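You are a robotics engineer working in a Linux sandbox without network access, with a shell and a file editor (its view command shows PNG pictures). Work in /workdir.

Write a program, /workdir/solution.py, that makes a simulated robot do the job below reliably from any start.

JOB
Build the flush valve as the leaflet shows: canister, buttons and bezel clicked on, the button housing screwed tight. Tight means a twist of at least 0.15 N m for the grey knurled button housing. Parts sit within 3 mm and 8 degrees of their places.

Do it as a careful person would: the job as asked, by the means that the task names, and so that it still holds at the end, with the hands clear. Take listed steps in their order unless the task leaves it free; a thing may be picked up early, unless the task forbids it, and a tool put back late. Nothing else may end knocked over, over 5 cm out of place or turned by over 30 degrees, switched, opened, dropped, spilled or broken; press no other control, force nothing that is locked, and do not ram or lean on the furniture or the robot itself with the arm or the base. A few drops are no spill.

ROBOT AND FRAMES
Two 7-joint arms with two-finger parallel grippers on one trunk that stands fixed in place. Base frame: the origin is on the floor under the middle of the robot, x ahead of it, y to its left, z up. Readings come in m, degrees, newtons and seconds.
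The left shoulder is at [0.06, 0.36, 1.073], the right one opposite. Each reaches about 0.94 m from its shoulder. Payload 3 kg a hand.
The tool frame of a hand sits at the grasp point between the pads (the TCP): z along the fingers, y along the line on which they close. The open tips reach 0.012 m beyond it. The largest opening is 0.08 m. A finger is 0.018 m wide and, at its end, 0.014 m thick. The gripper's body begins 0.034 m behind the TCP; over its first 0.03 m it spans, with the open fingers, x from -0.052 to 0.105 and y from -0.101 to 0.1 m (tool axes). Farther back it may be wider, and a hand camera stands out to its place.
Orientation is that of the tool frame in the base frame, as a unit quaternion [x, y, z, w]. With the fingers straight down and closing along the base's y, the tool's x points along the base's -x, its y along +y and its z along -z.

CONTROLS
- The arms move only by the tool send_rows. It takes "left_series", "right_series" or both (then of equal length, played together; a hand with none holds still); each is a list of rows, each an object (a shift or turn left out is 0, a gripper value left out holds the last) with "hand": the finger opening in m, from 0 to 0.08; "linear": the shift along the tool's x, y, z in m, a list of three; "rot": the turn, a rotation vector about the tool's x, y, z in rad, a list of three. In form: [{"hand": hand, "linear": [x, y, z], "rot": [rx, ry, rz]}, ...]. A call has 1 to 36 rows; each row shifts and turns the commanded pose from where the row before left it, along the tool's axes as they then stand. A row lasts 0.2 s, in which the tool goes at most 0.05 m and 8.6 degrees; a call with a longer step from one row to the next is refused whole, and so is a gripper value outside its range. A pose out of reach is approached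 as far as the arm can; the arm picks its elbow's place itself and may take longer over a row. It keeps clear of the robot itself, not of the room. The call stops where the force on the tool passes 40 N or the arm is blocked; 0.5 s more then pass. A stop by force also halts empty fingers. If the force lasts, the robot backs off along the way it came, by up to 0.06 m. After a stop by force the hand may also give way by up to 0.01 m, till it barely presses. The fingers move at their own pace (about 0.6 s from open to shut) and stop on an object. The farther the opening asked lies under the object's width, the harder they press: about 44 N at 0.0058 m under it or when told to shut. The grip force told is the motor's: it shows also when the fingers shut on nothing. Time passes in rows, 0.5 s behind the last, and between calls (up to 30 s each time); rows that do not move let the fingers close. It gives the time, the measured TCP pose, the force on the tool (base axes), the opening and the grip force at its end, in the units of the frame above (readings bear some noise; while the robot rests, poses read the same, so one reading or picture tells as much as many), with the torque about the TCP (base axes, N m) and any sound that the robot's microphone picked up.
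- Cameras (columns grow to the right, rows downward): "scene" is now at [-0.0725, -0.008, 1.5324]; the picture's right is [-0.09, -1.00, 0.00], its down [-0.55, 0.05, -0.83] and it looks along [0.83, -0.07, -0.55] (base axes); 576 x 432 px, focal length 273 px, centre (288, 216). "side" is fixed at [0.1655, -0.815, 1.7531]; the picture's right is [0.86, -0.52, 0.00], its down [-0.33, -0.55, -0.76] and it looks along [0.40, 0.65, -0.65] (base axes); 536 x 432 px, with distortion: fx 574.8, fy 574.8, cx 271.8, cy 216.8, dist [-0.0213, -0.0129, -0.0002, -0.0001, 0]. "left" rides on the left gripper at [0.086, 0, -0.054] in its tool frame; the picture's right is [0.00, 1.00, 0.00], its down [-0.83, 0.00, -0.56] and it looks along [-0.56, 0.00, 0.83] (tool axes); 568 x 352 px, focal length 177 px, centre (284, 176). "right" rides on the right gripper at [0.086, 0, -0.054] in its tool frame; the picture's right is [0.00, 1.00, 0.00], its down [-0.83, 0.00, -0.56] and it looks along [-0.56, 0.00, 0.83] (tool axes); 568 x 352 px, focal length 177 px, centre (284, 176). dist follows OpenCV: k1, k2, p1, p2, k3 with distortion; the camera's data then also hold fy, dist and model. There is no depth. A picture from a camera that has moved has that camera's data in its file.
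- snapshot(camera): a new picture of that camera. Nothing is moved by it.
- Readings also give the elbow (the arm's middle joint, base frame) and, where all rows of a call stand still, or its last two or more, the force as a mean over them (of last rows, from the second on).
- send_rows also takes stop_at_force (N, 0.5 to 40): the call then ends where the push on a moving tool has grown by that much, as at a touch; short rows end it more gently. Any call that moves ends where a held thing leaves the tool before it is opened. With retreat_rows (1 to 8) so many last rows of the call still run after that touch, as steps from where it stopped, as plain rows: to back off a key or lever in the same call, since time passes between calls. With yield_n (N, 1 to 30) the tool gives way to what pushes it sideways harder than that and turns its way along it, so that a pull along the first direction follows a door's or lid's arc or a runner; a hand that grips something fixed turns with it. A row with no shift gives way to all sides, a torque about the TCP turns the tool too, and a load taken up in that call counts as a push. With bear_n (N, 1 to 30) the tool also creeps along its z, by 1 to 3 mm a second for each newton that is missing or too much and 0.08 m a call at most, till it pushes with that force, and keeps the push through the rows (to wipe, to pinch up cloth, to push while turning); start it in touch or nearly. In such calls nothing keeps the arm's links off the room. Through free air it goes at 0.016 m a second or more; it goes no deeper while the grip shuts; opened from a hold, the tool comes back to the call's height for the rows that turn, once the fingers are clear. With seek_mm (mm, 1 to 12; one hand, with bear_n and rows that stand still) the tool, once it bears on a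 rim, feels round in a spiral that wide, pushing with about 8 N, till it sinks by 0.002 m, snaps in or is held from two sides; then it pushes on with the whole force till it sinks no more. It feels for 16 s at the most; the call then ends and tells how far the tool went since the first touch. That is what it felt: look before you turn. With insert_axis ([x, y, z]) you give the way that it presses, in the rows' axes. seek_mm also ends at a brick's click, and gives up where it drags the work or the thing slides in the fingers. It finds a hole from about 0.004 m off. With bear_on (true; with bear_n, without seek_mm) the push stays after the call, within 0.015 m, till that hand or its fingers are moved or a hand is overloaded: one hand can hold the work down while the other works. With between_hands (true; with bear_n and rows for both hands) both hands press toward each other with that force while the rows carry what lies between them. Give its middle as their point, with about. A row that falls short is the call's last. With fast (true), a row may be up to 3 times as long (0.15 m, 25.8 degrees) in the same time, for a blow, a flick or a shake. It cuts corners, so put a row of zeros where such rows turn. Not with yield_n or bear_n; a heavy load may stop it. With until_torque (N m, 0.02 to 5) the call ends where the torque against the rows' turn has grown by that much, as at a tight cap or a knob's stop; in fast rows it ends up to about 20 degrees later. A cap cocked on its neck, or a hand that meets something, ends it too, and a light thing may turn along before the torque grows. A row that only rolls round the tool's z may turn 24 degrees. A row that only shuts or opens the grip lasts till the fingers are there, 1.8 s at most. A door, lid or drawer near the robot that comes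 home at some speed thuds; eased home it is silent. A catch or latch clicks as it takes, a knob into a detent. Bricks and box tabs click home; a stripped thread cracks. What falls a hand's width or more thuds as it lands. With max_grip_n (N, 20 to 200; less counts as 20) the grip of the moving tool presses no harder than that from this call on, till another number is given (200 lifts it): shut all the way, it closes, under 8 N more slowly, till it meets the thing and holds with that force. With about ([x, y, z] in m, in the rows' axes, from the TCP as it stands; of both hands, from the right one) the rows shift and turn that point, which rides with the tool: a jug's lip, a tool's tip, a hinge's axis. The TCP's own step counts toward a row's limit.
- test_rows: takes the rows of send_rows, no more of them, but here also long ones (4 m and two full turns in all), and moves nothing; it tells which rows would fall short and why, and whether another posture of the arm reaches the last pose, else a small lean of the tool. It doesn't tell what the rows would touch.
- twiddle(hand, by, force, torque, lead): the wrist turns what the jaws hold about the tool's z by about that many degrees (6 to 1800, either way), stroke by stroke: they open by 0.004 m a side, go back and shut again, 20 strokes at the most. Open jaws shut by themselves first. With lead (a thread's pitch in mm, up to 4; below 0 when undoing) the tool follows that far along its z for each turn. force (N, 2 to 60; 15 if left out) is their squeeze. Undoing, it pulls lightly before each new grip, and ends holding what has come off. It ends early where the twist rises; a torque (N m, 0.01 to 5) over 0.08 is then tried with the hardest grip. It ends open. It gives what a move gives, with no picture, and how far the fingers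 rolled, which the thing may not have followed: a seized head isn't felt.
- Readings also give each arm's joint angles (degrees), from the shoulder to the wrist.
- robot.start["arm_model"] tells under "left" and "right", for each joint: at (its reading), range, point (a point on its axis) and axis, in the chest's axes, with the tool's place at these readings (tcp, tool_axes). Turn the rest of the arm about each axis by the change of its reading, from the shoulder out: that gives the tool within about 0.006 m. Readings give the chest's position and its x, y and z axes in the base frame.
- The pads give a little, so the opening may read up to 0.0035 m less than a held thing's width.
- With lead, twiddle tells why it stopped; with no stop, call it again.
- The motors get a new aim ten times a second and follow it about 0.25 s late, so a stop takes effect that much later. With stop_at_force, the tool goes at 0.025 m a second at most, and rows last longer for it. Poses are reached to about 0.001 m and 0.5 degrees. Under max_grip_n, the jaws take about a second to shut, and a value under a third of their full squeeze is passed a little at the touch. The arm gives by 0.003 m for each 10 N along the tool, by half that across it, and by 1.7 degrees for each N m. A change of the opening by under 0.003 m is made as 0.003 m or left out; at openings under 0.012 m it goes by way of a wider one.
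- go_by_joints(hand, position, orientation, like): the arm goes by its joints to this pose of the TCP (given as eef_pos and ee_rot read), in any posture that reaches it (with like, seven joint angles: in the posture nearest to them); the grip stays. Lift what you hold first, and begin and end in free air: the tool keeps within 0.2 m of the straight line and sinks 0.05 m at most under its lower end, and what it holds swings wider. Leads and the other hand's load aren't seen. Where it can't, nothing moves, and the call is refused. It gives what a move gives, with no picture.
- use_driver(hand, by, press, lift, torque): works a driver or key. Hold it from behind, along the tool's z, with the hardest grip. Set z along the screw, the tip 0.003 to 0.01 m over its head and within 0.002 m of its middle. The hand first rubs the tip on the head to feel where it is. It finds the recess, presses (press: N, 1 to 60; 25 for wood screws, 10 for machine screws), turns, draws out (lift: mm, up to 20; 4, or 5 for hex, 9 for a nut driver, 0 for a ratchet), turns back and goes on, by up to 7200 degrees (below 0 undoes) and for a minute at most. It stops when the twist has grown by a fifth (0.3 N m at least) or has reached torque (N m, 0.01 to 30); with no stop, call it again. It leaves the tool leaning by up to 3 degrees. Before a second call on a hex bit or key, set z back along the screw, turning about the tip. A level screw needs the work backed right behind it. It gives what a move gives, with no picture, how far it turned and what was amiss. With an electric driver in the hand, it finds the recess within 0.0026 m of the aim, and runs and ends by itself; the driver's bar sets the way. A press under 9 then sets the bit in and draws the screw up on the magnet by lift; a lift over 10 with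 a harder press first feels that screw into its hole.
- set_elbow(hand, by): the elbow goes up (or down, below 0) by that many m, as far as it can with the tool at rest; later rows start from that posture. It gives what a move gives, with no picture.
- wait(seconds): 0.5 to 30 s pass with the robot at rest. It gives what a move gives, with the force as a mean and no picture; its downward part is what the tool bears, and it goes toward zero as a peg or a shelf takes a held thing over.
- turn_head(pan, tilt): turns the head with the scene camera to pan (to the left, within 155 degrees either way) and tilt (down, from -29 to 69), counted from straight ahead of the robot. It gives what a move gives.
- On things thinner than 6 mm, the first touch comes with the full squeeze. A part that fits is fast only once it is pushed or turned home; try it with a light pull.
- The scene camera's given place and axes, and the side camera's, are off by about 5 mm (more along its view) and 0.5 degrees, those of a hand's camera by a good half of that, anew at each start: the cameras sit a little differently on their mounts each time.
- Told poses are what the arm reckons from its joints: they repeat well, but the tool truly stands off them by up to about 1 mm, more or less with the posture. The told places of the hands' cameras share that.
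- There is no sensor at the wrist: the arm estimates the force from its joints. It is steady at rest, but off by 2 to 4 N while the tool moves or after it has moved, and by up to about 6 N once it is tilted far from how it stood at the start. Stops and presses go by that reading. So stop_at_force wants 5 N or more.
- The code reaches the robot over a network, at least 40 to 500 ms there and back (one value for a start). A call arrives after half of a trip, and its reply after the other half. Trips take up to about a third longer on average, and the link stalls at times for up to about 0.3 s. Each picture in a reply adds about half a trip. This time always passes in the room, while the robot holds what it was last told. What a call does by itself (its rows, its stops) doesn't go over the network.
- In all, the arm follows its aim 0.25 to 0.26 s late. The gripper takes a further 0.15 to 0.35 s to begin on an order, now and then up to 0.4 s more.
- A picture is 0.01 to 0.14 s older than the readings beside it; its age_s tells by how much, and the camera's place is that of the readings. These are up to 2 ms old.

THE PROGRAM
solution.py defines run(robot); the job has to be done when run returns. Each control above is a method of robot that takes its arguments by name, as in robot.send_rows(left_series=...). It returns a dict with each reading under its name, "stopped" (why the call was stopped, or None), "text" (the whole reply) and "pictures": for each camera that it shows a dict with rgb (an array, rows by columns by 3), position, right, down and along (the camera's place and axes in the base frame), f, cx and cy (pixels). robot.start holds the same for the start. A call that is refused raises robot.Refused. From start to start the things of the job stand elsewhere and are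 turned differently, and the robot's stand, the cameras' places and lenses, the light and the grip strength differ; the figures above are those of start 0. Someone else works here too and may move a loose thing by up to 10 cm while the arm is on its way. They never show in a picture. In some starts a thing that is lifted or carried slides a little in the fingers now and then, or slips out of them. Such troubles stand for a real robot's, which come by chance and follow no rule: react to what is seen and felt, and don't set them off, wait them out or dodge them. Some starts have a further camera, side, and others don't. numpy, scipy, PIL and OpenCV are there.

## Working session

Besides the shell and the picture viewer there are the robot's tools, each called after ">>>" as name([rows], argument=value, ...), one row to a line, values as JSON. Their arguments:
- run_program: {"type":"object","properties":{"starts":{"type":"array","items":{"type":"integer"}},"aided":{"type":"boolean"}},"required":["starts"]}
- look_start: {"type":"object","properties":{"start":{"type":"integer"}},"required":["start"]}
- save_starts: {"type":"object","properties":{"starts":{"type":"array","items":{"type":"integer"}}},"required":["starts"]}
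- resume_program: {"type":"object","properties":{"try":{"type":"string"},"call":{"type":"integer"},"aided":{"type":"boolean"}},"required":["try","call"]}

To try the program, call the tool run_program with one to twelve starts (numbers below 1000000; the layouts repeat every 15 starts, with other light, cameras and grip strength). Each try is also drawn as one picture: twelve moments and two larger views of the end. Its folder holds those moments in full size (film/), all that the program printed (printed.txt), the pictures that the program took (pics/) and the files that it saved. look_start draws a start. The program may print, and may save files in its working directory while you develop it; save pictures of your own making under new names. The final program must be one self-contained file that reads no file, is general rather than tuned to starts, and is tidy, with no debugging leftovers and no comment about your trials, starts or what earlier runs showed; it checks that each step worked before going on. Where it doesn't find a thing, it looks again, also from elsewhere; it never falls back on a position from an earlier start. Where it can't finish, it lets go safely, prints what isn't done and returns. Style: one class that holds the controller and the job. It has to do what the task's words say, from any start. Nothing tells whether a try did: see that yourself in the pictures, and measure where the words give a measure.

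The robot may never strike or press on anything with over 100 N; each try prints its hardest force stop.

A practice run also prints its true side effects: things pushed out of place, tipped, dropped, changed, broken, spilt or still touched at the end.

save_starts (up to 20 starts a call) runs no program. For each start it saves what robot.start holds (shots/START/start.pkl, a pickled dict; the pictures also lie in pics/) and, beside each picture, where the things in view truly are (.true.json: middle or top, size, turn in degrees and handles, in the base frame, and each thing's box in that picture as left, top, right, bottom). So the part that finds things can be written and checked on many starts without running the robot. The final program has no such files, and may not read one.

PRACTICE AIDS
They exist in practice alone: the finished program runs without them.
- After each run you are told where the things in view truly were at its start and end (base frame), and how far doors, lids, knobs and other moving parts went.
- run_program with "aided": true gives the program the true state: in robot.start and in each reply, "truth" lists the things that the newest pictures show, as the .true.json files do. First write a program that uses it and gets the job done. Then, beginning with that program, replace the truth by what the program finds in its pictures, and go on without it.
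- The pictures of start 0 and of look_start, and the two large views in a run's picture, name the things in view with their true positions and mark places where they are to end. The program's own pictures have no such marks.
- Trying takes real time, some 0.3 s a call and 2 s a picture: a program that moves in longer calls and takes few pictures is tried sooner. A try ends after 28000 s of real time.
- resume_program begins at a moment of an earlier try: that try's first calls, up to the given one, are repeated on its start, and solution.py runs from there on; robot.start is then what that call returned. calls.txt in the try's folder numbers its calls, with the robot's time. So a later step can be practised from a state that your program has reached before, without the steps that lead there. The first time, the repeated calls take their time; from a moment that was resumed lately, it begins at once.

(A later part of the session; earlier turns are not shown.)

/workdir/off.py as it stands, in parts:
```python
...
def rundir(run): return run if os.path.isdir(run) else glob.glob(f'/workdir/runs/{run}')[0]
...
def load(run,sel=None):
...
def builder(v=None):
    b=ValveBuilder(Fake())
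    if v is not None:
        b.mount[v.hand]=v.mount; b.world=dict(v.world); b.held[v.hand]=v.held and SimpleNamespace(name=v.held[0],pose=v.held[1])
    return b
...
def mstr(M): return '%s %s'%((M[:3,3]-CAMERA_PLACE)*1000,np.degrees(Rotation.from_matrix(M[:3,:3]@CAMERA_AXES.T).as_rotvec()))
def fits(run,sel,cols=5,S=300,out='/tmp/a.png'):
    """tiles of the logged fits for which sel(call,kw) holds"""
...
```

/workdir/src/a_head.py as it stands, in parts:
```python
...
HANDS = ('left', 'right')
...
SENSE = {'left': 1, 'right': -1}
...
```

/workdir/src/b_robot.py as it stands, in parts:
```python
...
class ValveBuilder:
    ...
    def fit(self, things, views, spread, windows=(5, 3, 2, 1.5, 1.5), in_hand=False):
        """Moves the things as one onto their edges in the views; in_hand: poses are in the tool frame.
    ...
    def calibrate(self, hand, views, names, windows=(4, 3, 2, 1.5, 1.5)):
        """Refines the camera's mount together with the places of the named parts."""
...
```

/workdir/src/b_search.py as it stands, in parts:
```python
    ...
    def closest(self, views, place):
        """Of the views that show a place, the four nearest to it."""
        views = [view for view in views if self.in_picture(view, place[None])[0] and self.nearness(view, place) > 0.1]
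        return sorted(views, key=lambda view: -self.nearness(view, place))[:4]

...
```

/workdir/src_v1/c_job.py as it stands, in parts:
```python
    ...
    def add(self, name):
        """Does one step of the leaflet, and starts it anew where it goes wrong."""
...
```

>>> run_program(starts=[184,188,189,190,191,192,193,194,195,196,197,198], aided=true)

```text
start 184: the program ran to its end; ended at 981 s after 472 calls; force stops 0; side effects: none; picture: runs/051_start184/film.png
truly, at the start (base frame, m): valve seat middle [0.721, -0.014, 0.782], turned -102.0 degrees; red seal washer middle [0.837, -0.17, 0.761], turned -82.0 degrees; black piston tube middle [0.836, 0.088, 0.792], turned -70.0 degrees; yellow float middle [0.706, 0.166, 0.756], turned -118.0 degrees; steel weight ring middle [0.601, 0.076, 0.745], turned -98.0 degrees; white overflow pipe middle [0.857, -0.309, 0.81], turned -82.0 degrees; orange pipe brace middle [0.722, 0.295, 0.745], turned -85.0 degrees; blue push rod middle [0.845, -0.224, 0.763], turned -82.0 degrees; green push rod middle [0.851, -0.264, 0.763], turned -82.0 degrees; blue valve canister middle [0.823, 0.274, 0.796], turned -73.0 degrees; grey knurled button housing middle [0.616, 0.282, 0.76], turned -108.0 degrees; large flush button middle [0.586, -0.122, 0.749], turned -54.0 degrees; small flush button middle [0.815, -0.107, 0.749], turned -57.0 degrees; chrome button bezel middle [0.614, -0.26, 0.756], turned -110.0 degrees
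truly, at the end (base frame, m): valve seat middle [0.722, -0.013, 0.782], turned -102.0 degrees; black piston tube middle [0.725, 0.001, 0.834], turned -81.0 degrees; yellow float middle [0.725, 0.001, 0.802], turned -139.0 degrees; white overflow pipe middle [0.714, -0.055, 0.824], turned -12.0 degrees; orange pipe brace middle [0.72, -0.027, 0.866], turned -99.0 degrees; blue push rod middle [0.727, 0.01, 0.91], turned -55.0 degrees; blue valve canister middle [0.725, 0.002, 0.832], turned -136.0 degrees; grey knurled button housing middle [0.725, 0.002, 0.891], turned -103.0 degrees; large flush button middle [0.727, 0.01, 0.925], turned -76.0 degrees; chrome button bezel middle [0.725, 0.002, 0.912], turned -104.0 degrees; valve parts board middle [0.847, -0.239, 0.755], turned -82.0 degrees
canister: the canister slipped out of the fingers
The flush valve is built.
done 981.2 4 0

start 188: the program ran to its end; ended at 837 s after 494 calls; force stops 0; side effects: none; picture: runs/051_start188/film.png
truly, at the start (base frame, m): valve seat middle [0.786, 0.011, 0.782], turned -90.0 degrees; red seal washer middle [0.833, -0.121, 0.761], turned -82.0 degrees; black piston tube middle [0.826, 0.123, 0.792], turned -75.0 degrees; yellow float middle [0.732, 0.141, 0.756], turned -80.0 degrees; steel weight ring middle [0.636, 0.081, 0.745], turned -59.0 degrees; white overflow pipe middle [0.852, -0.26, 0.81], turned -82.0 degrees; orange pipe brace middle [0.701, 0.323, 0.745], turned -94.0 degrees; blue push rod middle [0.841, -0.176, 0.763], turned -82.0 degrees; green push rod middle [0.846, -0.215, 0.763], turned -82.0 degrees; blue valve canister middle [0.843, 0.285, 0.796], turned -61.0 degrees; grey knurled button housing middle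 [0.595, 0.261, 0.76], turned -60.0 degrees; large flush button middle [0.733, -0.141, 0.749], turned -56.0 degrees; small flush button middle [0.69, -0.274, 0.749], turned -84.0 degrees; chrome button bezel middle [0.626, -0.174, 0.756], turned -118.0 degrees; valve parts board middle [0.843, -0.191, 0.755], turned -82.0 degrees
truly, at the end (base frame, m): valve seat middle [0.72, -0.011, 0.782], turned -88.0 degrees; red seal washer middle [0.72, 0.004, 0.779], turned -101.0 degrees; black piston tube middle [0.72, 0.003, 0.834], turned -83.0 degrees; yellow float middle [0.721, 0.003, 0.802], turned -54.0 degrees; steel weight ring middle [0.72, 0.004, 0.823], turned -57.0 degrees; white overflow pipe middle [0.722, -0.054, 0.824], turned 2.0 degrees; orange pipe brace middle [0.721, -0.026, 0.866], turned 92.0 degrees; blue push rod middle [0.719, 0.013, 0.91], turned -50.0 degrees; green push rod middle [0.72, -0.01, 0.91], turned -59.0 degrees; blue valve canister middle [0.72, 0.004, 0.832], turned -81.0 degrees; grey knurled button housing middle [0.72, 0.004, 0.891], turned -87.0 degrees; large flush button middle [0.719, 0.013, 0.925], turned -84.0 degrees; small flush button middle [0.72, -0.01, 0.925], turned -1.0 degrees; chrome button bezel middle [0.72, 0.004, 0.912], turned -86.0 degrees
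The flush valve is built.
done 836.8 4 0

start 189: the program ran to its end; ended at 1011 s after 466 calls; force stops 0; side effects: none; picture: runs/051_start189/film.png
truly, at the start (base frame, m): valve seat middle [0.757, -0.013, 0.782], turned -127.0 degrees; red seal washer middle [0.84, -0.189, 0.761], turned -57.0 degrees; black piston tube middle [0.84, 0.133, 0.792], turned -67.0 degrees; yellow float middle [0.75, 0.149, 0.756], turned -76.0 degrees; steel weight ring middle [0.654, 0.12, 0.745], turned -124.0 degrees; white overflow pipe middle [0.915, -0.307, 0.81], turned -57.0 degrees; orange pipe brace middle [0.688, 0.266, 0.745], turned -55.0 degrees; blue push rod middle [0.869, -0.235, 0.763], turned -57.0 degrees; green push rod middle [0.891, -0.269, 0.763], turned -57.0 degrees; blue valve canister middle [0.813, 0.276, 0.796], turned -104.0 degrees; grey knurled button housing middle [0.571, 0.259, 0.76], turned -79.0 degrees; large flush button middle [0.627, -0.104, 0.749], turned -65.0 degrees; small flush button middle [0.724, -0.154, 0.749], turned -85.0 degrees; chrome button bezel middle [0.633, -0.206, 0.756], turned -111.0 degrees; valve parts board middle [0.877, -0.248, 0.755], turned -57.0 degrees
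truly, at the end (base frame, m): valve seat middle [0.716, -0.01, 0.782], turned -127.0 degrees; red seal washer middle [0.726, 0.002, 0.779], turned -36.0 degrees; black piston tube middle [0.725, 0.003, 0.834], turned -74.0 degrees; yellow float middle [0.725, 0.003, 0.802], turned -133.0 degrees; steel weight ring middle [0.725, 0.003, 0.823], turned -137.0 degrees; white overflow pipe middle [0.691, -0.044, 0.824], turned -34.0 degrees; orange pipe brace middle [0.709, -0.021, 0.866], turned 53.0 degrees; blue push rod middle [0.731, 0.01, 0.91], turned -35.0 degrees; green push rod middle [0.717, -0.008, 0.91], turned -34.0 degrees; blue valve canister middle [0.726, 0.003, 0.832], turned -132.0 degrees; grey knurled button housing middle [0.726, 0.003, 0.891], turned -129.0 degrees; large flush button middle [0.731, 0.01, 0.925], turned -54.0 degrees; small flush button middle [0.717, -0.008, 0.925], turned -123.0 degrees; chrome button bezel middle [0.726, 0.003, 0.912], turned -129.0 degrees
The flush valve is built.
done 1010.7 4 0

start 190: the program ran to its end; ended at 2345 s after 1008 calls; force stops 0; side effects: none; picture: runs/051_start190/film.png
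truly, at the start (base frame, m): valve seat middle [0.785, 0.014, 0.782], turned -58.0 degrees; red seal washer middle [0.789, -0.131, 0.761], turned -74.0 degrees; black piston tube middle [0.819, 0.166, 0.792], turned -77.0 degrees; yellow float middle [0.73, 0.159, 0.756], turned -91.0 degrees; steel weight ring middle [0.668, 0.068, 0.745], turned -126.0 degrees; white overflow pipe middle [0.826, -0.265, 0.81], turned -74.0 degrees; orange pipe brace middle [0.728, 0.339, 0.745], turned -107.0 degrees; blue push rod middle [0.803, -0.184, 0.763], turned -74.0 degrees; green push rod middle [0.814, -0.222, 0.763], turned -74.0 degrees; blue valve canister middle [0.818, 0.287, 0.796], turned -74.0 degrees; grey knurled button housing middle [0.637, 0.238, 0.76], turned -73.0 degrees; large flush button middle [0.719, -0.151, 0.749], turned -97.0 degrees; small flush button middle [0.619, -0.188, 0.749], turned -114.0 degrees; chrome button bezel middle [0.701, -0.307, 0.756], turned -90.0 degrees; valve parts board middle [0.807, -0.198, 0.755], turned -74.0 degrees
truly, at the end (base frame, m): valve seat middle [0.748, 0.0, 0.782], turned -59.0 degrees; red seal washer middle [0.74, 0.013, 0.779], turned -113.0 degrees; black piston tube middle [0.74, 0.013, 0.834], turned -58.0 degrees; yellow float middle [0.74, 0.014, 0.802], turned -122.0 degrees; steel weight ring middle [0.739, 0.013, 0.823], turned -125.0 degrees; white overflow pipe middle [0.769, -0.037, 0.825], turned -119.0 degrees; orange pipe brace middle [0.753, -0.013, 0.866], turned -66.0 degrees; blue push rod middle [0.737, 0.022, 0.91], turned -43.0 degrees; green push rod middle [0.746, 0.0, 0.91], turned -55.0 degrees; blue valve canister middle [0.741, 0.013, 0.832], turned -102.0 degrees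; grey knurled button housing middle [0.741, 0.013, 0.891], turned -69.0 degrees; large flush button middle [0.737, 0.022, 0.925], turned -147.0 degrees; small flush button middle [0.746, 0.0, 0.925], turned -113.0 degrees; chrome button bezel middle [0.741, 0.013, 0.912], turned -69.0 degrees; valve parts board middle [0.807, -0.198, 0.755], turned -74.0 degrees
blue rod: the valve is not where it was
blue rod: the seat is not to be found
blue rod: the seat is not to be found
large button: the valve is not where it was
large button: the seat is not to be found
large button: the seat is not to be found
large button: the seat is not to be found
large button: the large button is not where it was
The flush valve is built.
done 2344.8 4 0

start 191: the program ran to its end; ended at 1033 s after 507 calls; force stops 0; side effects: none; picture: runs/051_start191/film.png
truly, at the start (base frame, m): valve seat middle [0.753, -0.025, 0.782], turned -85.0 degrees; red seal washer middle [0.809, -0.182, 0.761], turned -87.0 degrees; black piston tube middle [0.86, 0.153, 0.792], turned -86.0 degrees; yellow float middle [0.634, 0.073, 0.756], turned -128.0 degrees; steel weight ring middle [0.579, 0.195, 0.745], turned -58.0 degrees; white overflow pipe middle [0.817, -0.322, 0.81], turned -87.0 degrees; orange pipe brace middle [0.719, 0.29, 0.745], turned -108.0 degrees; blue push rod middle [0.812, -0.237, 0.763], turned -87.0 degrees; green push rod middle [0.815, -0.277, 0.763], turned -87.0 degrees; blue valve canister middle [0.816, 0.279, 0.796], turned -120.0 degrees; grey knurled button housing middle [0.62, 0.326, 0.76], turned -82.0 degrees; large flush button middle [0.688, -0.188, 0.749], turned -78.0 degrees; small flush button middle [0.618, -0.1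, 0.749], turned -109.0 degrees; chrome button bezel middle [0.618, -0.258, 0.756], turned -94.0 degrees
truly, at the end (base frame, m): valve seat middle [0.725, -0.014, 0.782], turned -80.0 degrees; red seal washer middle [0.722, 0.0, 0.779], turned -73.0 degrees; black piston tube middle [0.722, 0.001, 0.834], turned -83.0 degrees; yellow float middle [0.722, 0.0, 0.802], turned -144.0 degrees; steel weight ring middle [0.722, 0.001, 0.823], turned -24.0 degrees; white overflow pipe middle [0.732, -0.056, 0.825], turned 10.0 degrees; orange pipe brace middle [0.725, -0.028, 0.866], turned 98.0 degrees; blue push rod middle [0.72, 0.01, 0.91], turned -38.0 degrees; blue valve canister middle [0.722, 0.001, 0.832], turned -139.0 degrees; grey knurled button housing middle [0.722, 0.001, 0.891], turned -82.0 degrees; large flush button middle [0.72, 0.01, 0.925], turned 160.0 degrees; small flush button middle [0.724, -0.013, 0.925], turned -51.0 degrees; chrome button bezel middle [0.722, 0.001, 0.912], turned -81.0 degrees; valve parts board middle [0.813, -0.252, 0.755], turned -87.0 degrees
The flush valve is built.
done 1033.0 4 0

start 192: the program ran to its end; ended at 1934 s after 617 calls; force stops 0; side effects: none; picture: runs/051_start192/film.png
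truly, at the start (base frame, m): valve seat middle [0.702, 0.007, 0.782], turned -123.0 degrees; red seal washer middle [0.813, -0.242, 0.761], turned -71.0 degrees; black piston tube middle [0.835, 0.076, 0.792], turned -89.0 degrees; yellow float middle [0.722, 0.171, 0.756], turned -104.0 degrees; steel weight ring middle [0.623, 0.134, 0.745], turned -68.0 degrees; white overflow pipe middle [0.857, -0.374, 0.81], turned -71.0 degrees; orange pipe brace middle [0.797, 0.3, 0.745], turned -97.0 degrees; blue push rod middle [0.83, -0.294, 0.763], turned -71.0 degrees; green push rod middle [0.843, -0.332, 0.763], turned -71.0 degrees; blue valve canister middle [0.931, 0.239, 0.796], turned -93.0 degrees; grey knurled button housing middle [0.586, 0.283, 0.76], turned -105.0 degrees; large flush button middle [0.837, -0.116, 0.749], turned -105.0 degrees; small flush button middle [0.657, -0.216, 0.749], turned -99.0 degrees; chrome button bezel middle [0.588, -0.24, 0.756], turned -127.0 degrees
truly, at the end (base frame, m): valve seat middle [0.702, 0.007, 0.782], turned -123.0 degrees; red seal washer middle [0.711, 0.019, 0.779], turned -34.0 degrees; black piston tube middle [0.71, 0.02, 0.834], turned -93.0 degrees; yellow float middle [0.71, 0.02, 0.802], turned -117.0 degrees; steel weight ring middle [0.71, 0.021, 0.823], turned -70.0 degrees; white overflow pipe middle [0.857, -0.374, 0.81], turned -72.0 degrees; orange pipe brace middle [0.797, 0.3, 0.745], turned -97.0 degrees; blue push rod middle [0.83, -0.294, 0.763], turned -72.0 degrees; green push rod middle [0.843, -0.332, 0.763], turned -72.0 degrees; blue valve canister middle [0.931, 0.239, 0.796], turned -93.0 degrees; grey knurled button housing middle [0.586, 0.283, 0.76], turned -105.0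 degrees; large flush button middle [0.837, -0.116, 0.749], turned -105.0 degrees; small flush button middle [0.657, -0.216, 0.749], turned -99.0 degrees; chrome button bezel middle [0.588, -0.24, 0.756], turned -127.0 degrees; valve parts board middle [0.835, -0.308, 0.755], turned -72.0 degrees
canister: the canister is not where it was
canister: the canister is not to be found
canister: the canister is not to be found
canister: the canister is not to be found
canister: the canister is not to be found
canister: the canister is not to be found
canister: the canister is not to be found
canister: the canister is not where it was
giving up on the canister
Not done: canister, pipe, brace, housing, green rod, blue rod, small button, large button, bezel.
done 1933.9 0 0

start 193: the program ran to its end; ended at 846 s after 449 calls; force stops 0; side effects: none; picture: runs/051_start193/film.png
truly, at the start (base frame, m): valve seat middle [0.722, 0.007, 0.782], turned -61.0 degrees; red seal washer middle [0.783, -0.207, 0.761], turned -62.0 degrees; black piston tube middle [0.807, 0.218, 0.792], turned -91.0 degrees; yellow float middle [0.74, 0.163, 0.756], turned -81.0 degrees; steel weight ring middle [0.594, 0.104, 0.745], turned -124.0 degrees; white overflow pipe middle [0.848, -0.331, 0.81], turned -62.0 degrees; orange pipe brace middle [0.71, 0.298, 0.745], turned -94.0 degrees; blue push rod middle [0.808, -0.256, 0.763], turned -62.0 degrees; green push rod middle [0.827, -0.292, 0.763], turned -62.0 degrees; blue valve canister middle [0.815, 0.297, 0.796], turned -106.0 degrees; grey knurled button housing middle [0.64, 0.238, 0.76], turned -94.0 degrees; large flush button middle [0.692, -0.134, 0.749], turned -72.0 degrees; small flush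 button middle [0.781, -0.131, 0.749], turned -83.0 degrees; chrome button bezel middle [0.635, -0.267, 0.756], turned -117.0 degrees; valve parts board middle [0.815, -0.269, 0.755], turned -62.0 degrees
truly, at the end (base frame, m): valve seat middle [0.723, 0.008, 0.782], turned -62.0 degrees; red seal washer middle [0.716, 0.021, 0.779], turned -4.0 degrees; black piston tube middle [0.717, 0.021, 0.834], turned 156.0 degrees; yellow float middle [0.717, 0.02, 0.802], turned -27.0 degrees; steel weight ring middle [0.717, 0.021, 0.823], turned -97.0 degrees; white overflow pipe middle [0.744, -0.029, 0.824], turned 58.0 degrees; orange pipe brace middle [0.729, -0.004, 0.866], turned 117.0 degrees; blue push rod middle [0.712, 0.029, 0.91], turned 5.0 degrees; green push rod middle [0.723, 0.009, 0.91], turned -35.0 degrees; blue valve canister middle [0.716, 0.021, 0.832], turned -131.0 degrees; grey knurled button housing middle [0.716, 0.021, 0.891], turned -63.0 degrees; large flush button middle [0.712, 0.029, 0.925], turned -15.0 degrees; small flush button middle [0.723, 0.009, 0.925], turned -67.0 degrees; chrome button bezel middle [0.716, 0.021, 0.912], turned -63.0 degrees; valve parts board middle [0.815, -0.269, 0.755], turned -62.0 degrees
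The flush valve is built.
done 846.0 4 0

start 194: the program ran to its end; ended at 899 s after 474 calls; force stops 0; side effects: none; picture: runs/051_start194/film.png
truly, at the start (base frame, m): valve seat middle [0.74, -0.047, 0.782], turned -101.0 degrees; red seal washer middle [0.799, -0.198, 0.761], turned -75.0 degrees; black piston tube middle [0.887, 0.116, 0.792], turned -83.0 degrees; yellow float middle [0.787, 0.071, 0.756], turned -73.0 degrees; steel weight ring middle [0.676, 0.08, 0.745], turned -92.0 degrees; white overflow pipe middle [0.835, -0.333, 0.81], turned -75.0 degrees; orange pipe brace middle [0.743, 0.352, 0.745], turned -93.0 degrees; blue push rod middle [0.813, -0.251, 0.763], turned -75.0 degrees; green push rod middle [0.823, -0.29, 0.763], turned -75.0 degrees; blue valve canister middle [0.856, 0.264, 0.796], turned -72.0 degrees; grey knurled button housing middle [0.587, 0.25, 0.76], turned -106.0 degrees; large flush button middle [0.593, -0.117, 0.749], turned -105.0 degrees; small flush button middle [0.714, -0.264, 0.749], turned -58.0 degrees; chrome button bezel middle [0.639, -0.26, 0.756], turned -114.0 degrees; valve parts board middle [0.817, -0.266, 0.755], turned -75.0 degrees
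truly, at the end (base frame, m): valve seat middle [0.711, -0.031, 0.782], turned -98.0 degrees; red seal washer middle [0.713, -0.016, 0.779], turned -34.0 degrees; black piston tube middle [0.713, -0.017, 0.834], turned -93.0 degrees; yellow float middle [0.713, -0.016, 0.802], turned -111.0 degrees; steel weight ring middle [0.712, -0.017, 0.823], turned -69.0 degrees; white overflow pipe middle [0.705, -0.074, 0.824], turned 7.0 degrees; orange pipe brace middle [0.709, -0.045, 0.866], turned 84.0 degrees; blue push rod middle [0.714, -0.007, 0.91], turned -43.0 degrees; green push rod middle [0.711, -0.03, 0.91], turned -53.0 degrees; blue valve canister middle [0.713, -0.016, 0.832], turned -91.0 degrees; grey knurled button housing middle [0.713, -0.016, 0.891], turned -99.0 degrees; large flush button middle [0.714, -0.007, 0.925], turned -63.0 degrees; small flush button middle [0.711, -0.03, 0.925], turned -7.0 degrees; chrome button bezel middle [0.713, -0.016, 0.912], turned -98.0 degrees; valve parts board middle [0.817, -0.266, 0.755], turned -75.0 degrees
canister: the canister is not where it was
The flush valve is built.
done 898.8 4 0

start 195: the program ran to its end; ended at 945 s after 461 calls; force stops 0; side effects: none; picture: runs/051_start195/film.png
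truly, at the start (base frame, m): valve seat middle [0.748, 0.018, 0.782], turned -122.0 degrees; red seal washer middle [0.796, -0.209, 0.761], turned -96.0 degrees; black piston tube middle [0.863, 0.108, 0.792], turned -74.0 degrees; yellow float middle [0.704, 0.176, 0.756], turned -95.0 degrees; steel weight ring middle [0.631, 0.098, 0.745], turned -100.0 degrees; white overflow pipe middle [0.781, -0.349, 0.81], turned -96.0 degrees; orange pipe brace middle [0.713, 0.311, 0.745], turned -80.0 degrees; blue push rod middle [0.79, -0.264, 0.763], turned -96.0 degrees; green push rod middle [0.786, -0.304, 0.763], turned -96.0 degrees; blue valve canister middle [0.808, 0.308, 0.796], turned -116.0 degrees; grey knurled button housing middle [0.593, 0.28, 0.76], turned -95.0 degrees; large flush button middle [0.647, -0.113, 0.749], turned -114.0 degrees; small flush button middle [0.713, -0.237, 0.749], turned -81.0 degrees; chrome button bezel middle [0.575, -0.167, 0.756], turned -99.0 degrees; valve parts board middle [0.789, -0.279, 0.755], turned -96.0 degrees
truly, at the end (base frame, m): valve seat middle [0.717, -0.008, 0.782], turned -121.0 degrees; red seal washer middle [0.725, 0.005, 0.779], turned -87.0 degrees; black piston tube middle [0.725, 0.005, 0.834], turned -85.0 degrees; yellow float middle [0.725, 0.005, 0.802], turned -105.0 degrees; steel weight ring middle [0.724, 0.005, 0.823], turned -98.0 degrees; white overflow pipe middle [0.696, -0.045, 0.824], turned -31.0 degrees; orange pipe brace middle [0.71, -0.02, 0.866], turned 58.0 degrees; blue push rod middle [0.73, 0.012, 0.91], turned -73.0 degrees; green push rod middle [0.717, -0.005, 0.91], turned -75.0 degrees; blue valve canister middle [0.725, 0.005, 0.832], turned -142.0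 degrees; grey knurled button housing middle [0.725, 0.005, 0.891], turned -127.0 degrees; large flush button middle [0.73, 0.012, 0.925], turned -131.0 degrees; small flush button middle [0.717, -0.005, 0.925], turned -78.0 degrees; chrome button bezel middle [0.725, 0.005, 0.912], turned -127.0 degrees; valve parts board middle [0.788, -0.279, 0.755], turned -96.0 degrees
The flush valve is built.
done 944.9 4 0

start 196: the program ran to its end; ended at 887 s after 448 calls; force stops 0; side effects: none; picture: runs/051_start196/film.png
truly, at the start (base frame, m): valve seat middle [0.749, -0.016, 0.782], turned -57.0 degrees; red seal washer middle [0.801, -0.245, 0.761], turned -94.0 degrees; black piston tube middle [0.932, 0.15, 0.792], turned -123.0 degrees; yellow float middle [0.712, 0.119, 0.756], turned -93.0 degrees; steel weight ring middle [0.624, 0.054, 0.745], turned -52.0 degrees; white overflow pipe middle [0.792, -0.385, 0.81], turned -94.0 degrees; orange pipe brace middle [0.724, 0.266, 0.745], turned -121.0 degrees; blue push rod middle [0.798, -0.3, 0.763], turned -94.0 degrees; green push rod middle [0.795, -0.34, 0.763], turned -94.0 degrees; blue valve canister middle [0.827, 0.283, 0.796], turned -67.0 degrees; grey knurled button housing middle [0.581, 0.314, 0.76], turned -75.0 degrees; large flush button middle [0.834, -0.134, 0.749], turned -76.0 degrees; small flush button middle [0.673, -0.238, 0.749], turned -90.0 degrees; chrome button bezel middle [0.586, -0.119, 0.756], turned -84.0 degrees; valve parts board middle [0.797, -0.315, 0.755], turned -94.0 degrees
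truly, at the end (base frame, m): valve seat middle [0.746, -0.014, 0.782], turned -59.0 degrees; black piston tube middle [0.738, -0.001, 0.834], turned -135.0 degrees; yellow float middle [0.737, -0.001, 0.802], turned -93.0 degrees; white overflow pipe middle [0.769, -0.051, 0.824], turned -149.0 degrees; orange pipe brace middle [0.752, -0.024, 0.866], turned 119.0 degrees; blue valve canister middle [0.738, 0.0, 0.832], turned -98.0 degrees; grey knurled button housing middle [0.738, 0.0, 0.891], turned -62.0 degrees; large flush button middle [0.734, 0.009, 0.925], turned -108.0 degrees; chrome button bezel middle [0.738, 0.0, 0.912], turned -63.0 degrees; valve parts board middle [0.797, -0.315, 0.755], turned -94.0 degrees
The flush valve is built.
done 886.6 4 0

start 197: the program ran to its end; ended at 1541 s after 781 calls; force stops 0; side effects: none; picture: runs/051_start197/film.png
truly, at the start (base frame, m): valve seat middle [0.709, 0.003, 0.782], turned -82.0 degrees; red seal washer middle [0.849, -0.187, 0.761], turned -89.0 degrees; black piston tube middle [0.823, 0.183, 0.792], turned -109.0 degrees; yellow float middle [0.595, 0.073, 0.756], turned -108.0 degrees; steel weight ring middle [0.653, 0.14, 0.745], turned -94.0 degrees; white overflow pipe middle [0.852, -0.327, 0.81], turned -89.0 degrees; orange pipe brace middle [0.747, 0.302, 0.745], turned -68.0 degrees; blue push rod middle [0.85, -0.242, 0.763], turned -89.0 degrees; green push rod middle [0.851, -0.282, 0.763], turned -89.0 degrees; blue valve canister middle [0.911, 0.174, 0.796], turned -87.0 degrees; grey knurled button housing middle [0.61, 0.32, 0.76], turned -66.0 degrees; large flush button middle [0.778, -0.101, 0.749], turned -61.0 degrees; small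 flush button middle [0.776, -0.205, 0.749], turned -83.0 degrees; chrome button bezel middle [0.611, -0.249, 0.756], turned -95.0 degrees
truly, at the end (base frame, m): valve seat middle [0.708, 0.008, 0.782], turned -82.0 degrees; red seal washer middle [0.706, 0.023, 0.779], turned -80.0 degrees; black piston tube middle [0.706, 0.023, 0.834], turned -120.0 degrees; yellow float middle [0.706, 0.022, 0.802], turned -109.0 degrees; steel weight ring middle [0.706, 0.023, 0.823], turned -96.0 degrees; white overflow pipe middle [0.715, -0.035, 0.824], turned 8.0 degrees; orange pipe brace middle [0.709, -0.006, 0.866], turned -83.0 degrees; blue push rod middle [0.704, 0.033, 0.91], turned -48.0 degrees; green push rod middle [0.707, 0.01, 0.91], turned -25.0 degrees; blue valve canister middle [0.706, 0.023, 0.832], turned -102.0 degrees; grey knurled button housing middle [0.706, 0.023, 0.891], turned -82.0 degrees; large flush button middle [0.778, -0.101, 0.749], turned -61.0 degrees; small flush button middle [0.707, 0.01, 0.925], turned -9.0 degrees; chrome button bezel middle [0.611, -0.249, 0.756], turned -95.0 degrees; valve parts board middle [0.85, -0.257, 0.755], turned -89.0 degrees
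float: the float has not ended in its place
housing: the housing slipped out of the fingers
green rod: the valve is not where it was
green rod: the seat is not to be found
large button: the fingers met something on their way down to the large button
large button: the fingers met something on their way down to the large button
large button: the right arm stopped: stopped in row 3 (right hand): the arm was blocked (forearm on something outside); the commanded pose is now the measured one
large button: the fingers met something on their way down to the large button
large button: the fingers met something on their way down to the large button
large button: the fingers met something on their way down to the large button
large button: the fingers met something on their way down to the large button
large button: the right arm stopped: stopped in row 3 (right hand): the arm was blocked (forearm on something outside); the commanded pose is now the measured one
giving up on the large button
Not done: large button, bezel.
done 1541.0 2 0

start 198: the program ran to its end; ended at 826 s after 471 calls; force stops 0; side effects: none; picture: runs/051_start198/film.png
truly, at the start (base frame, m): valve seat middle [0.72, -0.008, 0.782], turned -77.0 degrees; red seal washer middle [0.861, -0.191, 0.761], turned -93.0 degrees; black piston tube middle [0.827, 0.12, 0.792], turned -91.0 degrees; yellow float middle [0.733, 0.151, 0.756], turned -83.0 degrees; steel weight ring middle [0.648, 0.143, 0.745], turned -105.0 degrees; white overflow pipe middle [0.855, -0.33, 0.81], turned -93.0 degrees; orange pipe brace middle [0.669, 0.301, 0.745], turned -85.0 degrees; blue push rod middle [0.859, -0.246, 0.763], turned -93.0 degrees; green push rod middle [0.857, -0.286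, 0.763], turned -93.0 degrees; blue valve canister middle [0.853, 0.26, 0.796], turned -74.0 degrees; grey knurled button housing middle [0.596, 0.283, 0.76], turned -94.0 degrees; large flush button middle [0.786, -0.112, 0.749], turned -113.0 degrees; small flush button middle [0.784, -0.24, 0.749], turned -113.0 degrees; chrome button bezel middle [0.63, -0.139, 0.756], turned -53.0 degrees; valve parts board middle [0.858, -0.261, 0.755], turned -93.0 degrees
truly, at the end (base frame, m): valve seat middle [0.721, -0.007, 0.782], turned -79.0 degrees; white overflow pipe middle [0.73, -0.049, 0.824], turned 12.0 degrees; orange pipe brace middle [0.724, -0.021, 0.866], turned -80.0 degrees; blue valve canister middle [0.719, 0.008, 0.832], turned -106.0 degrees; grey knurled button housing middle [0.719, 0.008, 0.891], turned -84.0 degrees; large flush button middle [0.719, 0.018, 0.925], turned -171.0 degrees; chrome button bezel middle [0.719, 0.008, 0.912], turned -84.0 degrees; valve parts board middle [0.858, -0.261, 0.755], turned -93.0 degrees
The flush valve is built.
done 826.0 4 0
```

```bash
cd /workdir; python sm.py 051_start192 | cut -c1-420; grep "leaflet\|err\|found " runs/051_start192/log.txt | cut -c1-250| head; grep "leads\|fit \['canister'\]" runs/051_start192/log.txt | head -12 | cut -c1-200;  grep "leads" runs/051_start192/log.txt | head -12 | cut -c1-200; cat > /tmp/f2.py <<'EOF'
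exec(open('/workdir/off.py').read())
run=sys.argv[1]; name=sys.argv[2]; calls=[int(a) for a in sys.argv[3:]]; seen=set()
def sel(n,kw):
    ok=(n in calls or not calls) and n not in seen and name==list(kw['things'])[0] and len(seen)<3 and not kw['kw'].get('in_hand')
    if ok: seen.add(n)
    return ok
fits(run,sel,cols=4,S=320)
EOF
python /tmp/f2.py 051_start192 canister
```

```text
## runs/051_start192
44/90s washer right p0 0 20 4 d12 .85 g45.6 .85 h.85 H.85 o v11.06 <moved washer [  0.   0. -10.] yaw 0> .89 .43 .21
66/154s tube left p20 20 0 4 d0 .51 .72 g21.6 .33 .33 .35 .41 .53 .50 .56 .72 .34 .12 .33 .13 .19 .12 .78 .79 h.65 H.65 o v-0.57 .72
91/194s float left p0 0 0 -1 d43 .78 g44.4 .74 .65 h.36 H.36 o v43.47 <moved float [  0.  -1. -43.] yaw 0> .76 .56 .40 .33 .35 .38 .31 .17
113/233s ring left p0 0 0 3 d22 .32 .75 g36.5 .73 .54 h.50 H.50 o v22.95 <moved ring [  0.   0. -22.] yaw 0> .59 .49 .34 .16
138/276s canister left p40 40 0 -3 d0 .31 .29 <the canister is not where it was> .39 .19 .29 .27 .30 .25 .28 .25 .23 .21 .22 .19 .31 .26 .30 .30 .25 .20 .16 .33 .26 .26 .19 .20 .20 .17 .18 .22 .24 .22 .22 .41 .41 .25 .25 .25 .27 .26 .21 .39 .25 .19 .22 .21 .19 .30 .17 .23 .22 .27 .31 .30 .23 .23 .24 .25 .33 .34 .33 .21 .28 .31 .27 .26 .22 .38 .25 .15 .27 .24 .38 .30 .27 .23 .21 .35 .26 .29 .22 .25 .38 .25 .21 .25 .21
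609/1902s canister left p40 40 0 3 d0 .24 .34 <the canister is not where it was>
[44 90s] leaflet 0.5320950101949274
[44 90s] found seat 47/33 wash 58/0 tube 29/6 floa 36/0 ring 43/24 cani 21/4 ERR7 pipe 49/26 brac 36/19 hous 21/18 gree 36/4 blue 49/11 smal 32/25 larg 54/23 beze 50/17
[44 90s] leaflet 0.5897293126132377
[44 90s] found seat 51/33 wash 62/0 tube 46/8 floa 51/0 ring 53/26 cani 33/3 pipe 51/27 brac 47/25 hous 38/17 gree 39/3 blue 52/10 smal 34/27 larg 58/23 beze 54/17
[44 90s] leaflet [ 940. -108.  740.] yaw 4.5 tilt 0.0
[44 90s] err seat 1.6 wash 1.3 tube 3.0 floa 3.8 ring 2.7 cani 3.4 pipe 0.7 brac 2.4 hous 1.2 gree 1.5 blue 1.3 smal 1.4 larg 0.9 beze 1.4 boar 1.0
[609 1902s] note found canister [929.6 242.2 740. ] yaw -85.7 tilt 0.0
[144 284s]     fit ['canister']  3 d [ 0.4  -0.69 -0.02] r [-0. -0. -0.] share 0.31
[144 284s]     fit ['canister']  3 d [-0.6   0.46  0.51] r [0. 0. 0.] share 0.29
[153 301s]     fit ['canister']  3 d [-0.42 -0.13  0.55] r [ 0.    0.   -1.02] share 0.39
[153 301s]     fit ['canister']  4 d [ 0.48  0.03 -0.01] r [-0.   -0.    0.03] share 0.19
[153 301s]     fit ['canister']  2 d [ 0.3  -0.33  0.02] r [ 0.    0.   -0.16] share 0.29
[153 301s]     fit ['canister']  3 d [ 1.04  0.34 -0.61] r [ 0.63 -1.06  1.34] share 0.27
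[153 301s]     fit ['canister']  3 d [ 0.59  0.53 -0.89] r [-0.03  0.04  0.05] share 0.30
[153 301s]     fit ['canister']  3 d [1.51 0.53 0.14] r [0.52 0.88 0.29] share 0.25
[153 301s]     fit ['canister']  3 d [ 0.09 -2.33  2.12] r [-0.66 -1.11 -1.7 ] share 0.28
[153 301s]     fit ['canister']  4 d [ 0.91  0.18 -0.01] r [ 0.18 -0.33 -0.34] share 0.25
[153 301s]     fit ['canister']  4 d [ 0.83  0.47 -1.68] r [-0.06  0.08 -0.5 ] share 0.23
[153 301s]     fit ['canister']  3 d [-0.19 -1.01 -0.04] r [0.   0.   0.02] share 0.21
[153 301s]    leads 199 0.35 [929.2 242.2 740. ] yaw 28.6 tilt 0.0; 0.24 [994.1 188.1 768.4] yaw 136.2 tilt 88.7; 0.21 [988.  278.4 777.7] yaw -153.8 tilt 96.1;
[174 365s]    leads 199 0.40 [930.  241.9 740. ] yaw 17.3 tilt 0.0; 0.25 [997.9 270.3 770.8] yaw -161.4 tilt 93.0; 0.24 [1007.5  271.9  771.7] yaw -163.5 tilt 92.4;
[182 401s]    leads 199 0.34 [929.8 242.2 740. ] yaw 25.7 tilt 0.0; 0.23 [984.5 279.5 773.9] yaw -145.7 tilt 95.5; 0.19 [892.7 259.  774.8] yaw -31.4 tilt 95.1;
[204 467s]    leads 199 0.09 [ 963.6 -346.9  764.7] yaw -12.4 tilt 26.0; 0.09 [ 788.3 -224.2  769.6] yaw -74.9 tilt 86.2; 0.05 [835.1  17.1 757.4] yaw -7.5 tilt 26.0;
[212 505s]    leads 199 0.21 [1081.6 -479.5  769.5] yaw 87.3 tilt 89.7; 0.20 [1101.1 -378.2  768.7] yaw -111.7 tilt 90.3; 0.20 [1071.4 -448.3  776.4] yaw 79.5 tilt 97.0;
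[220 533s]    leads 199 0.24 [1079.4 -516.2  767.3] yaw 88.3 tilt 88.5; 0.23 [1065.1 -521.4  770.7] yaw 82.7 tilt 89.7; 0.23 [1099.6 -344.6  772.3] yaw -108.9 tilt 93.9;
[229 568s]    leads 199 0.32 [932.  241.8 742.9] yaw 23.5 tilt 2.5; 0.25 [1002.1  242.5  775.2] yaw -180.0 tilt 95.2; 0.23 [998.  187.4 772.5] yaw 139.2 tilt 93.7;
[250 630s]    leads 199 0.38 [930.5 242.6 740. ] yaw -36.7 tilt 0.0; 0.23 [1005.2  294.2  770.1] yaw -142.4 tilt 86.5; 0.23 [985.9 252.9 770.6] yaw -168.3 tilt 92.0;
[258 669s]    leads 199 0.33 [930.4 243.1 742. ] yaw -4.1 tilt 0.0; 0.23 [998.4 277.6 775.4] yaw -155.3 tilt 96.9; 0.21 [997.4 198.5 776.5] yaw 151.6 tilt 97.1;
[280 733s]    leads 199 0.08 [1012.8 -339.1  749.5] yaw -89.5 tilt 22.7; 0.06 [ 872.2 -249.   774. ] yaw -161.5 tilt 94.1; 0.05 [832.1  25.7 754.3] yaw 14.0 tilt 24.1;
[288 770s]    leads 199 0.12 [1067.  -342.7  760.5] yaw -84.1 tilt 48.3; 0.10 [ 987.1 -387.1  816.8] yaw -29.5 tilt 120.6; 0.05 [1006.7 -423.9  778.8] yaw 80.8 tilt 75.0;
[296 807s]    leads 199 0.28 [1059.1 -520.5  774. ] yaw 72.3 tilt 95.6; 0.27 [1099.3 -375.9  772.4] yaw -105.1 tilt 90.1; 0.26 [1071.1 -478.6  778.8] yaw 80.0 tilt 95.8;
```

View /tmp/a.png

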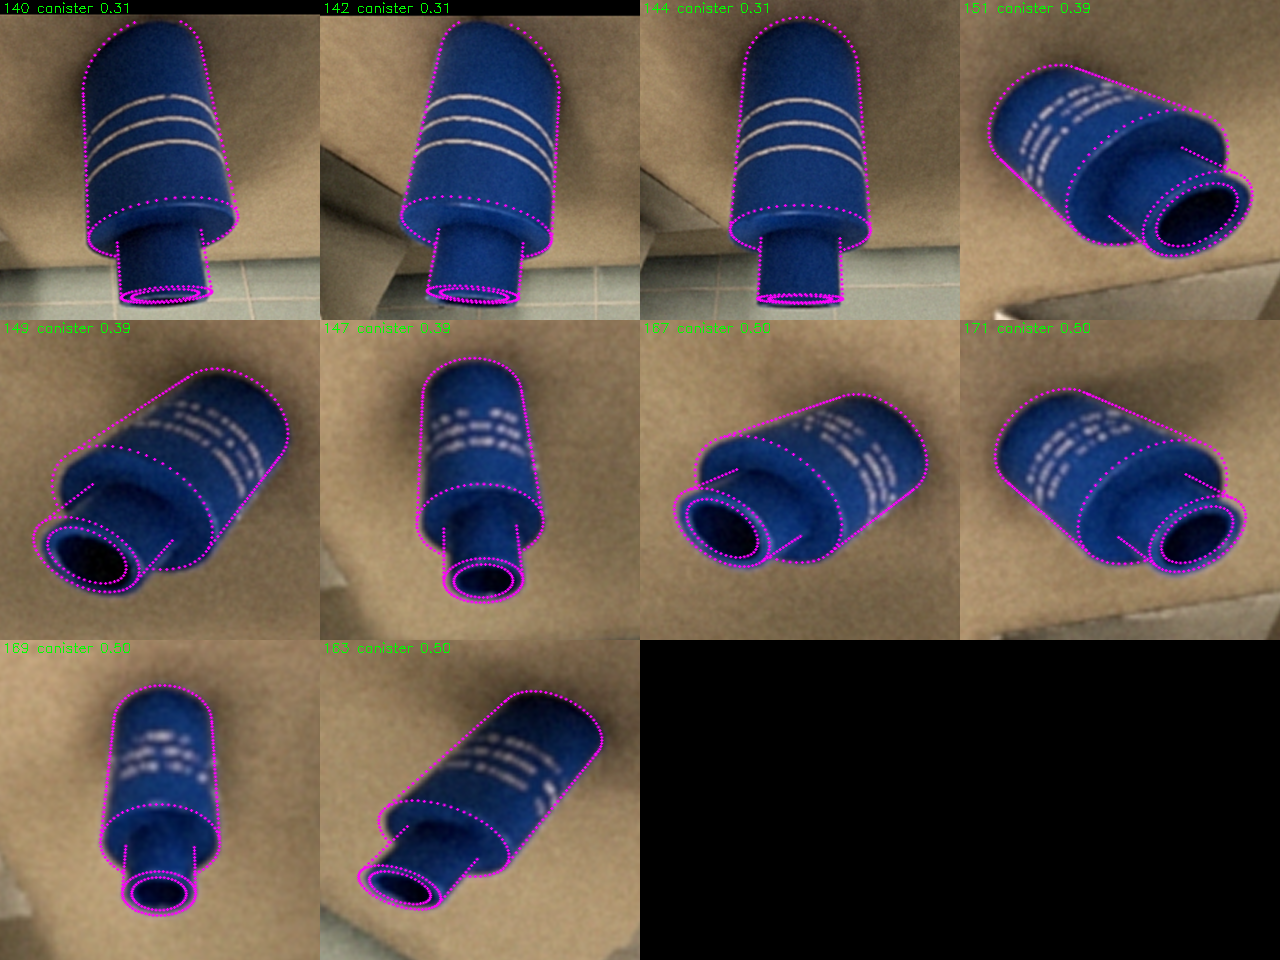

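```bash
cd /workdir && cat > /tmp/c1.py <<'EOF'
exec(open('/workdir/off.py').read())
def survey(run):
    V,tr=load(run,lambda i,n:i<21); L=list(V.values()); after=L[20]
    D=pickle.load(open(rundir(run)+'/trace.pkl','rb')); mounts={}
    for v in D['views'][20:]: mounts.setdefault(v['hand'],v['mount'])
    b=builder(); b.world=dict(after.world); b.mount=dict(mounts)
    return b,{h:[v for v in L[:20] if v.hand==h] for h in HANDS},after.truth
def shares(b,views,names): return np.array([b.fit({n:b.world[n]},b.closest(views,b.world[n][:3,3]),(0,)*6,(1.5,))[1] for n in names])
if __name__=='__main__':
  for run in sys.argv[1:]:
    b,views,truth=survey(run)
    for h in HANDS:
        near=[n for n,T in b.world.items() if T[1,3]*SENSE[h]>-.05 and n!='board']
        for k in range(5):
            print(run,h,mstr(b.mount[h]),'f %.1f'%views[h][0].f,'share',shares(b,views[h],near),'err %.1f'%np.mean([1000*np.linalg.norm((b.world[n]-truth[n])[:2,3]) for n in near]))
            b.calibrate(h,views[h],near,(4,3,3,2,2,1.5,1.5))
EOF
python /tmp/c1.py 051_start192; cat runs/051_start192/pics/0*_left.json | head -40 | tr -d '\n ' | cut -c1-700
```

```text
051_start192 left [ 1.54  0.59 -0.11] [ 0.29  0.66 -0.11] f 177.2 share [0.36 0.33 0.31 0.34 0.31 0.39 0.26] err 2.6
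051_start192 left [2.7  0.15 0.19] [ 0.26  0.63 -0.12] f 177.2 share [0.36 0.38 0.42 0.53 0.37 0.44 0.28] err 2.4
051_start192 left [ 5.74 -0.74  1.38] [ 0.18  0.29 -0.04] f 177.2 share [0.63 0.73 0.74 0.79 0.56 0.92 0.58] err 1.5
051_start192 left [ 6.85 -1.21  1.88] [ 0.11  0.1  -0.06] f 177.2 share [0.77 0.72 0.89 0.9  0.64 0.98 0.79] err 1.2
051_start192 left [ 6.94 -1.19  1.95] [ 0.12  0.08 -0.06] f 177.2 share [0.77 0.68 0.88 0.89 0.65 0.98 0.76] err 1.2
051_start192 right [ 2.21 -0.4  -0.02] [ 0.02  0.07 -0.01] f 177.2 share [0.58 0.88 0.8  0.83 0.89 0.84 0.88 0.95] err 1.2
051_start192 right [ 2.25 -0.46  0.07] [ 0.01  0.06 -0.01] f 177.2 share [0.87 0.89 0.79 0.85 0.89 0.84 0.88 0.95] err 1.2
051_start192 right [ 2.27 -0.47  0.13] [ 0.01  0.05 -0.01] f 177.2 share [0.86 0.89 0.78 0.84 0.89 0.83 0.89 0.94] err 1.2
051_start192 right [ 2.28 -0.47  0.14] [ 0.01  0.05 -0.01] f 177.2 share [0.86 0.88 0.77 0.83 0.89 0.83 0.89 0.95] err 1.2
051_start192 right [ 2.28 -0.46  0.15] [ 0.01  0.04 -0.01] f 177.2 share [0.86 0.88 0.77 0.83 0.88 0.82 0.88 0.95] err 1.2
{"position":[0.3571,0.2839,1.1099],"right":[-0.0008,1.0,0.0016],"down":[0.8271,-0.0002,0.562],"along":[0.562,0.0017,-0.8271],"f":177.2,"cx":284.0,"cy":176.0,"age_s":0.039}{"position":[0.5353,0.2921,0.9991],"right":[0.1369,0.9906,0.0036],"down":[0.8191,-0.1153,0.5619],"along":[0.557,-0.074,-0.8272],"f":177.2,"cx":284.0,"cy":176.0,"age_s":0.03}{"position":[0.7529,0.1547,0.9746],"right":[-0.2834,-0.959,-0.0023],"down":[-0.7915,0.2326,0.5652],"along":[-0.5415,0.162,-0.8249],"f":177.2,"cx":284.0,"cy":176.0,"age_s":0.054}{"position":[0.6947,0.2624,0.9754],"right":[0.9597,-0.2811,0.0005],"down":[-0.2335,-0.7959,0.5585],"along":[-0.1565,-0.5361,-0.8295],"f":177.2,"cx":284.0,"cy":176.0,"age_s":0.026}
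```

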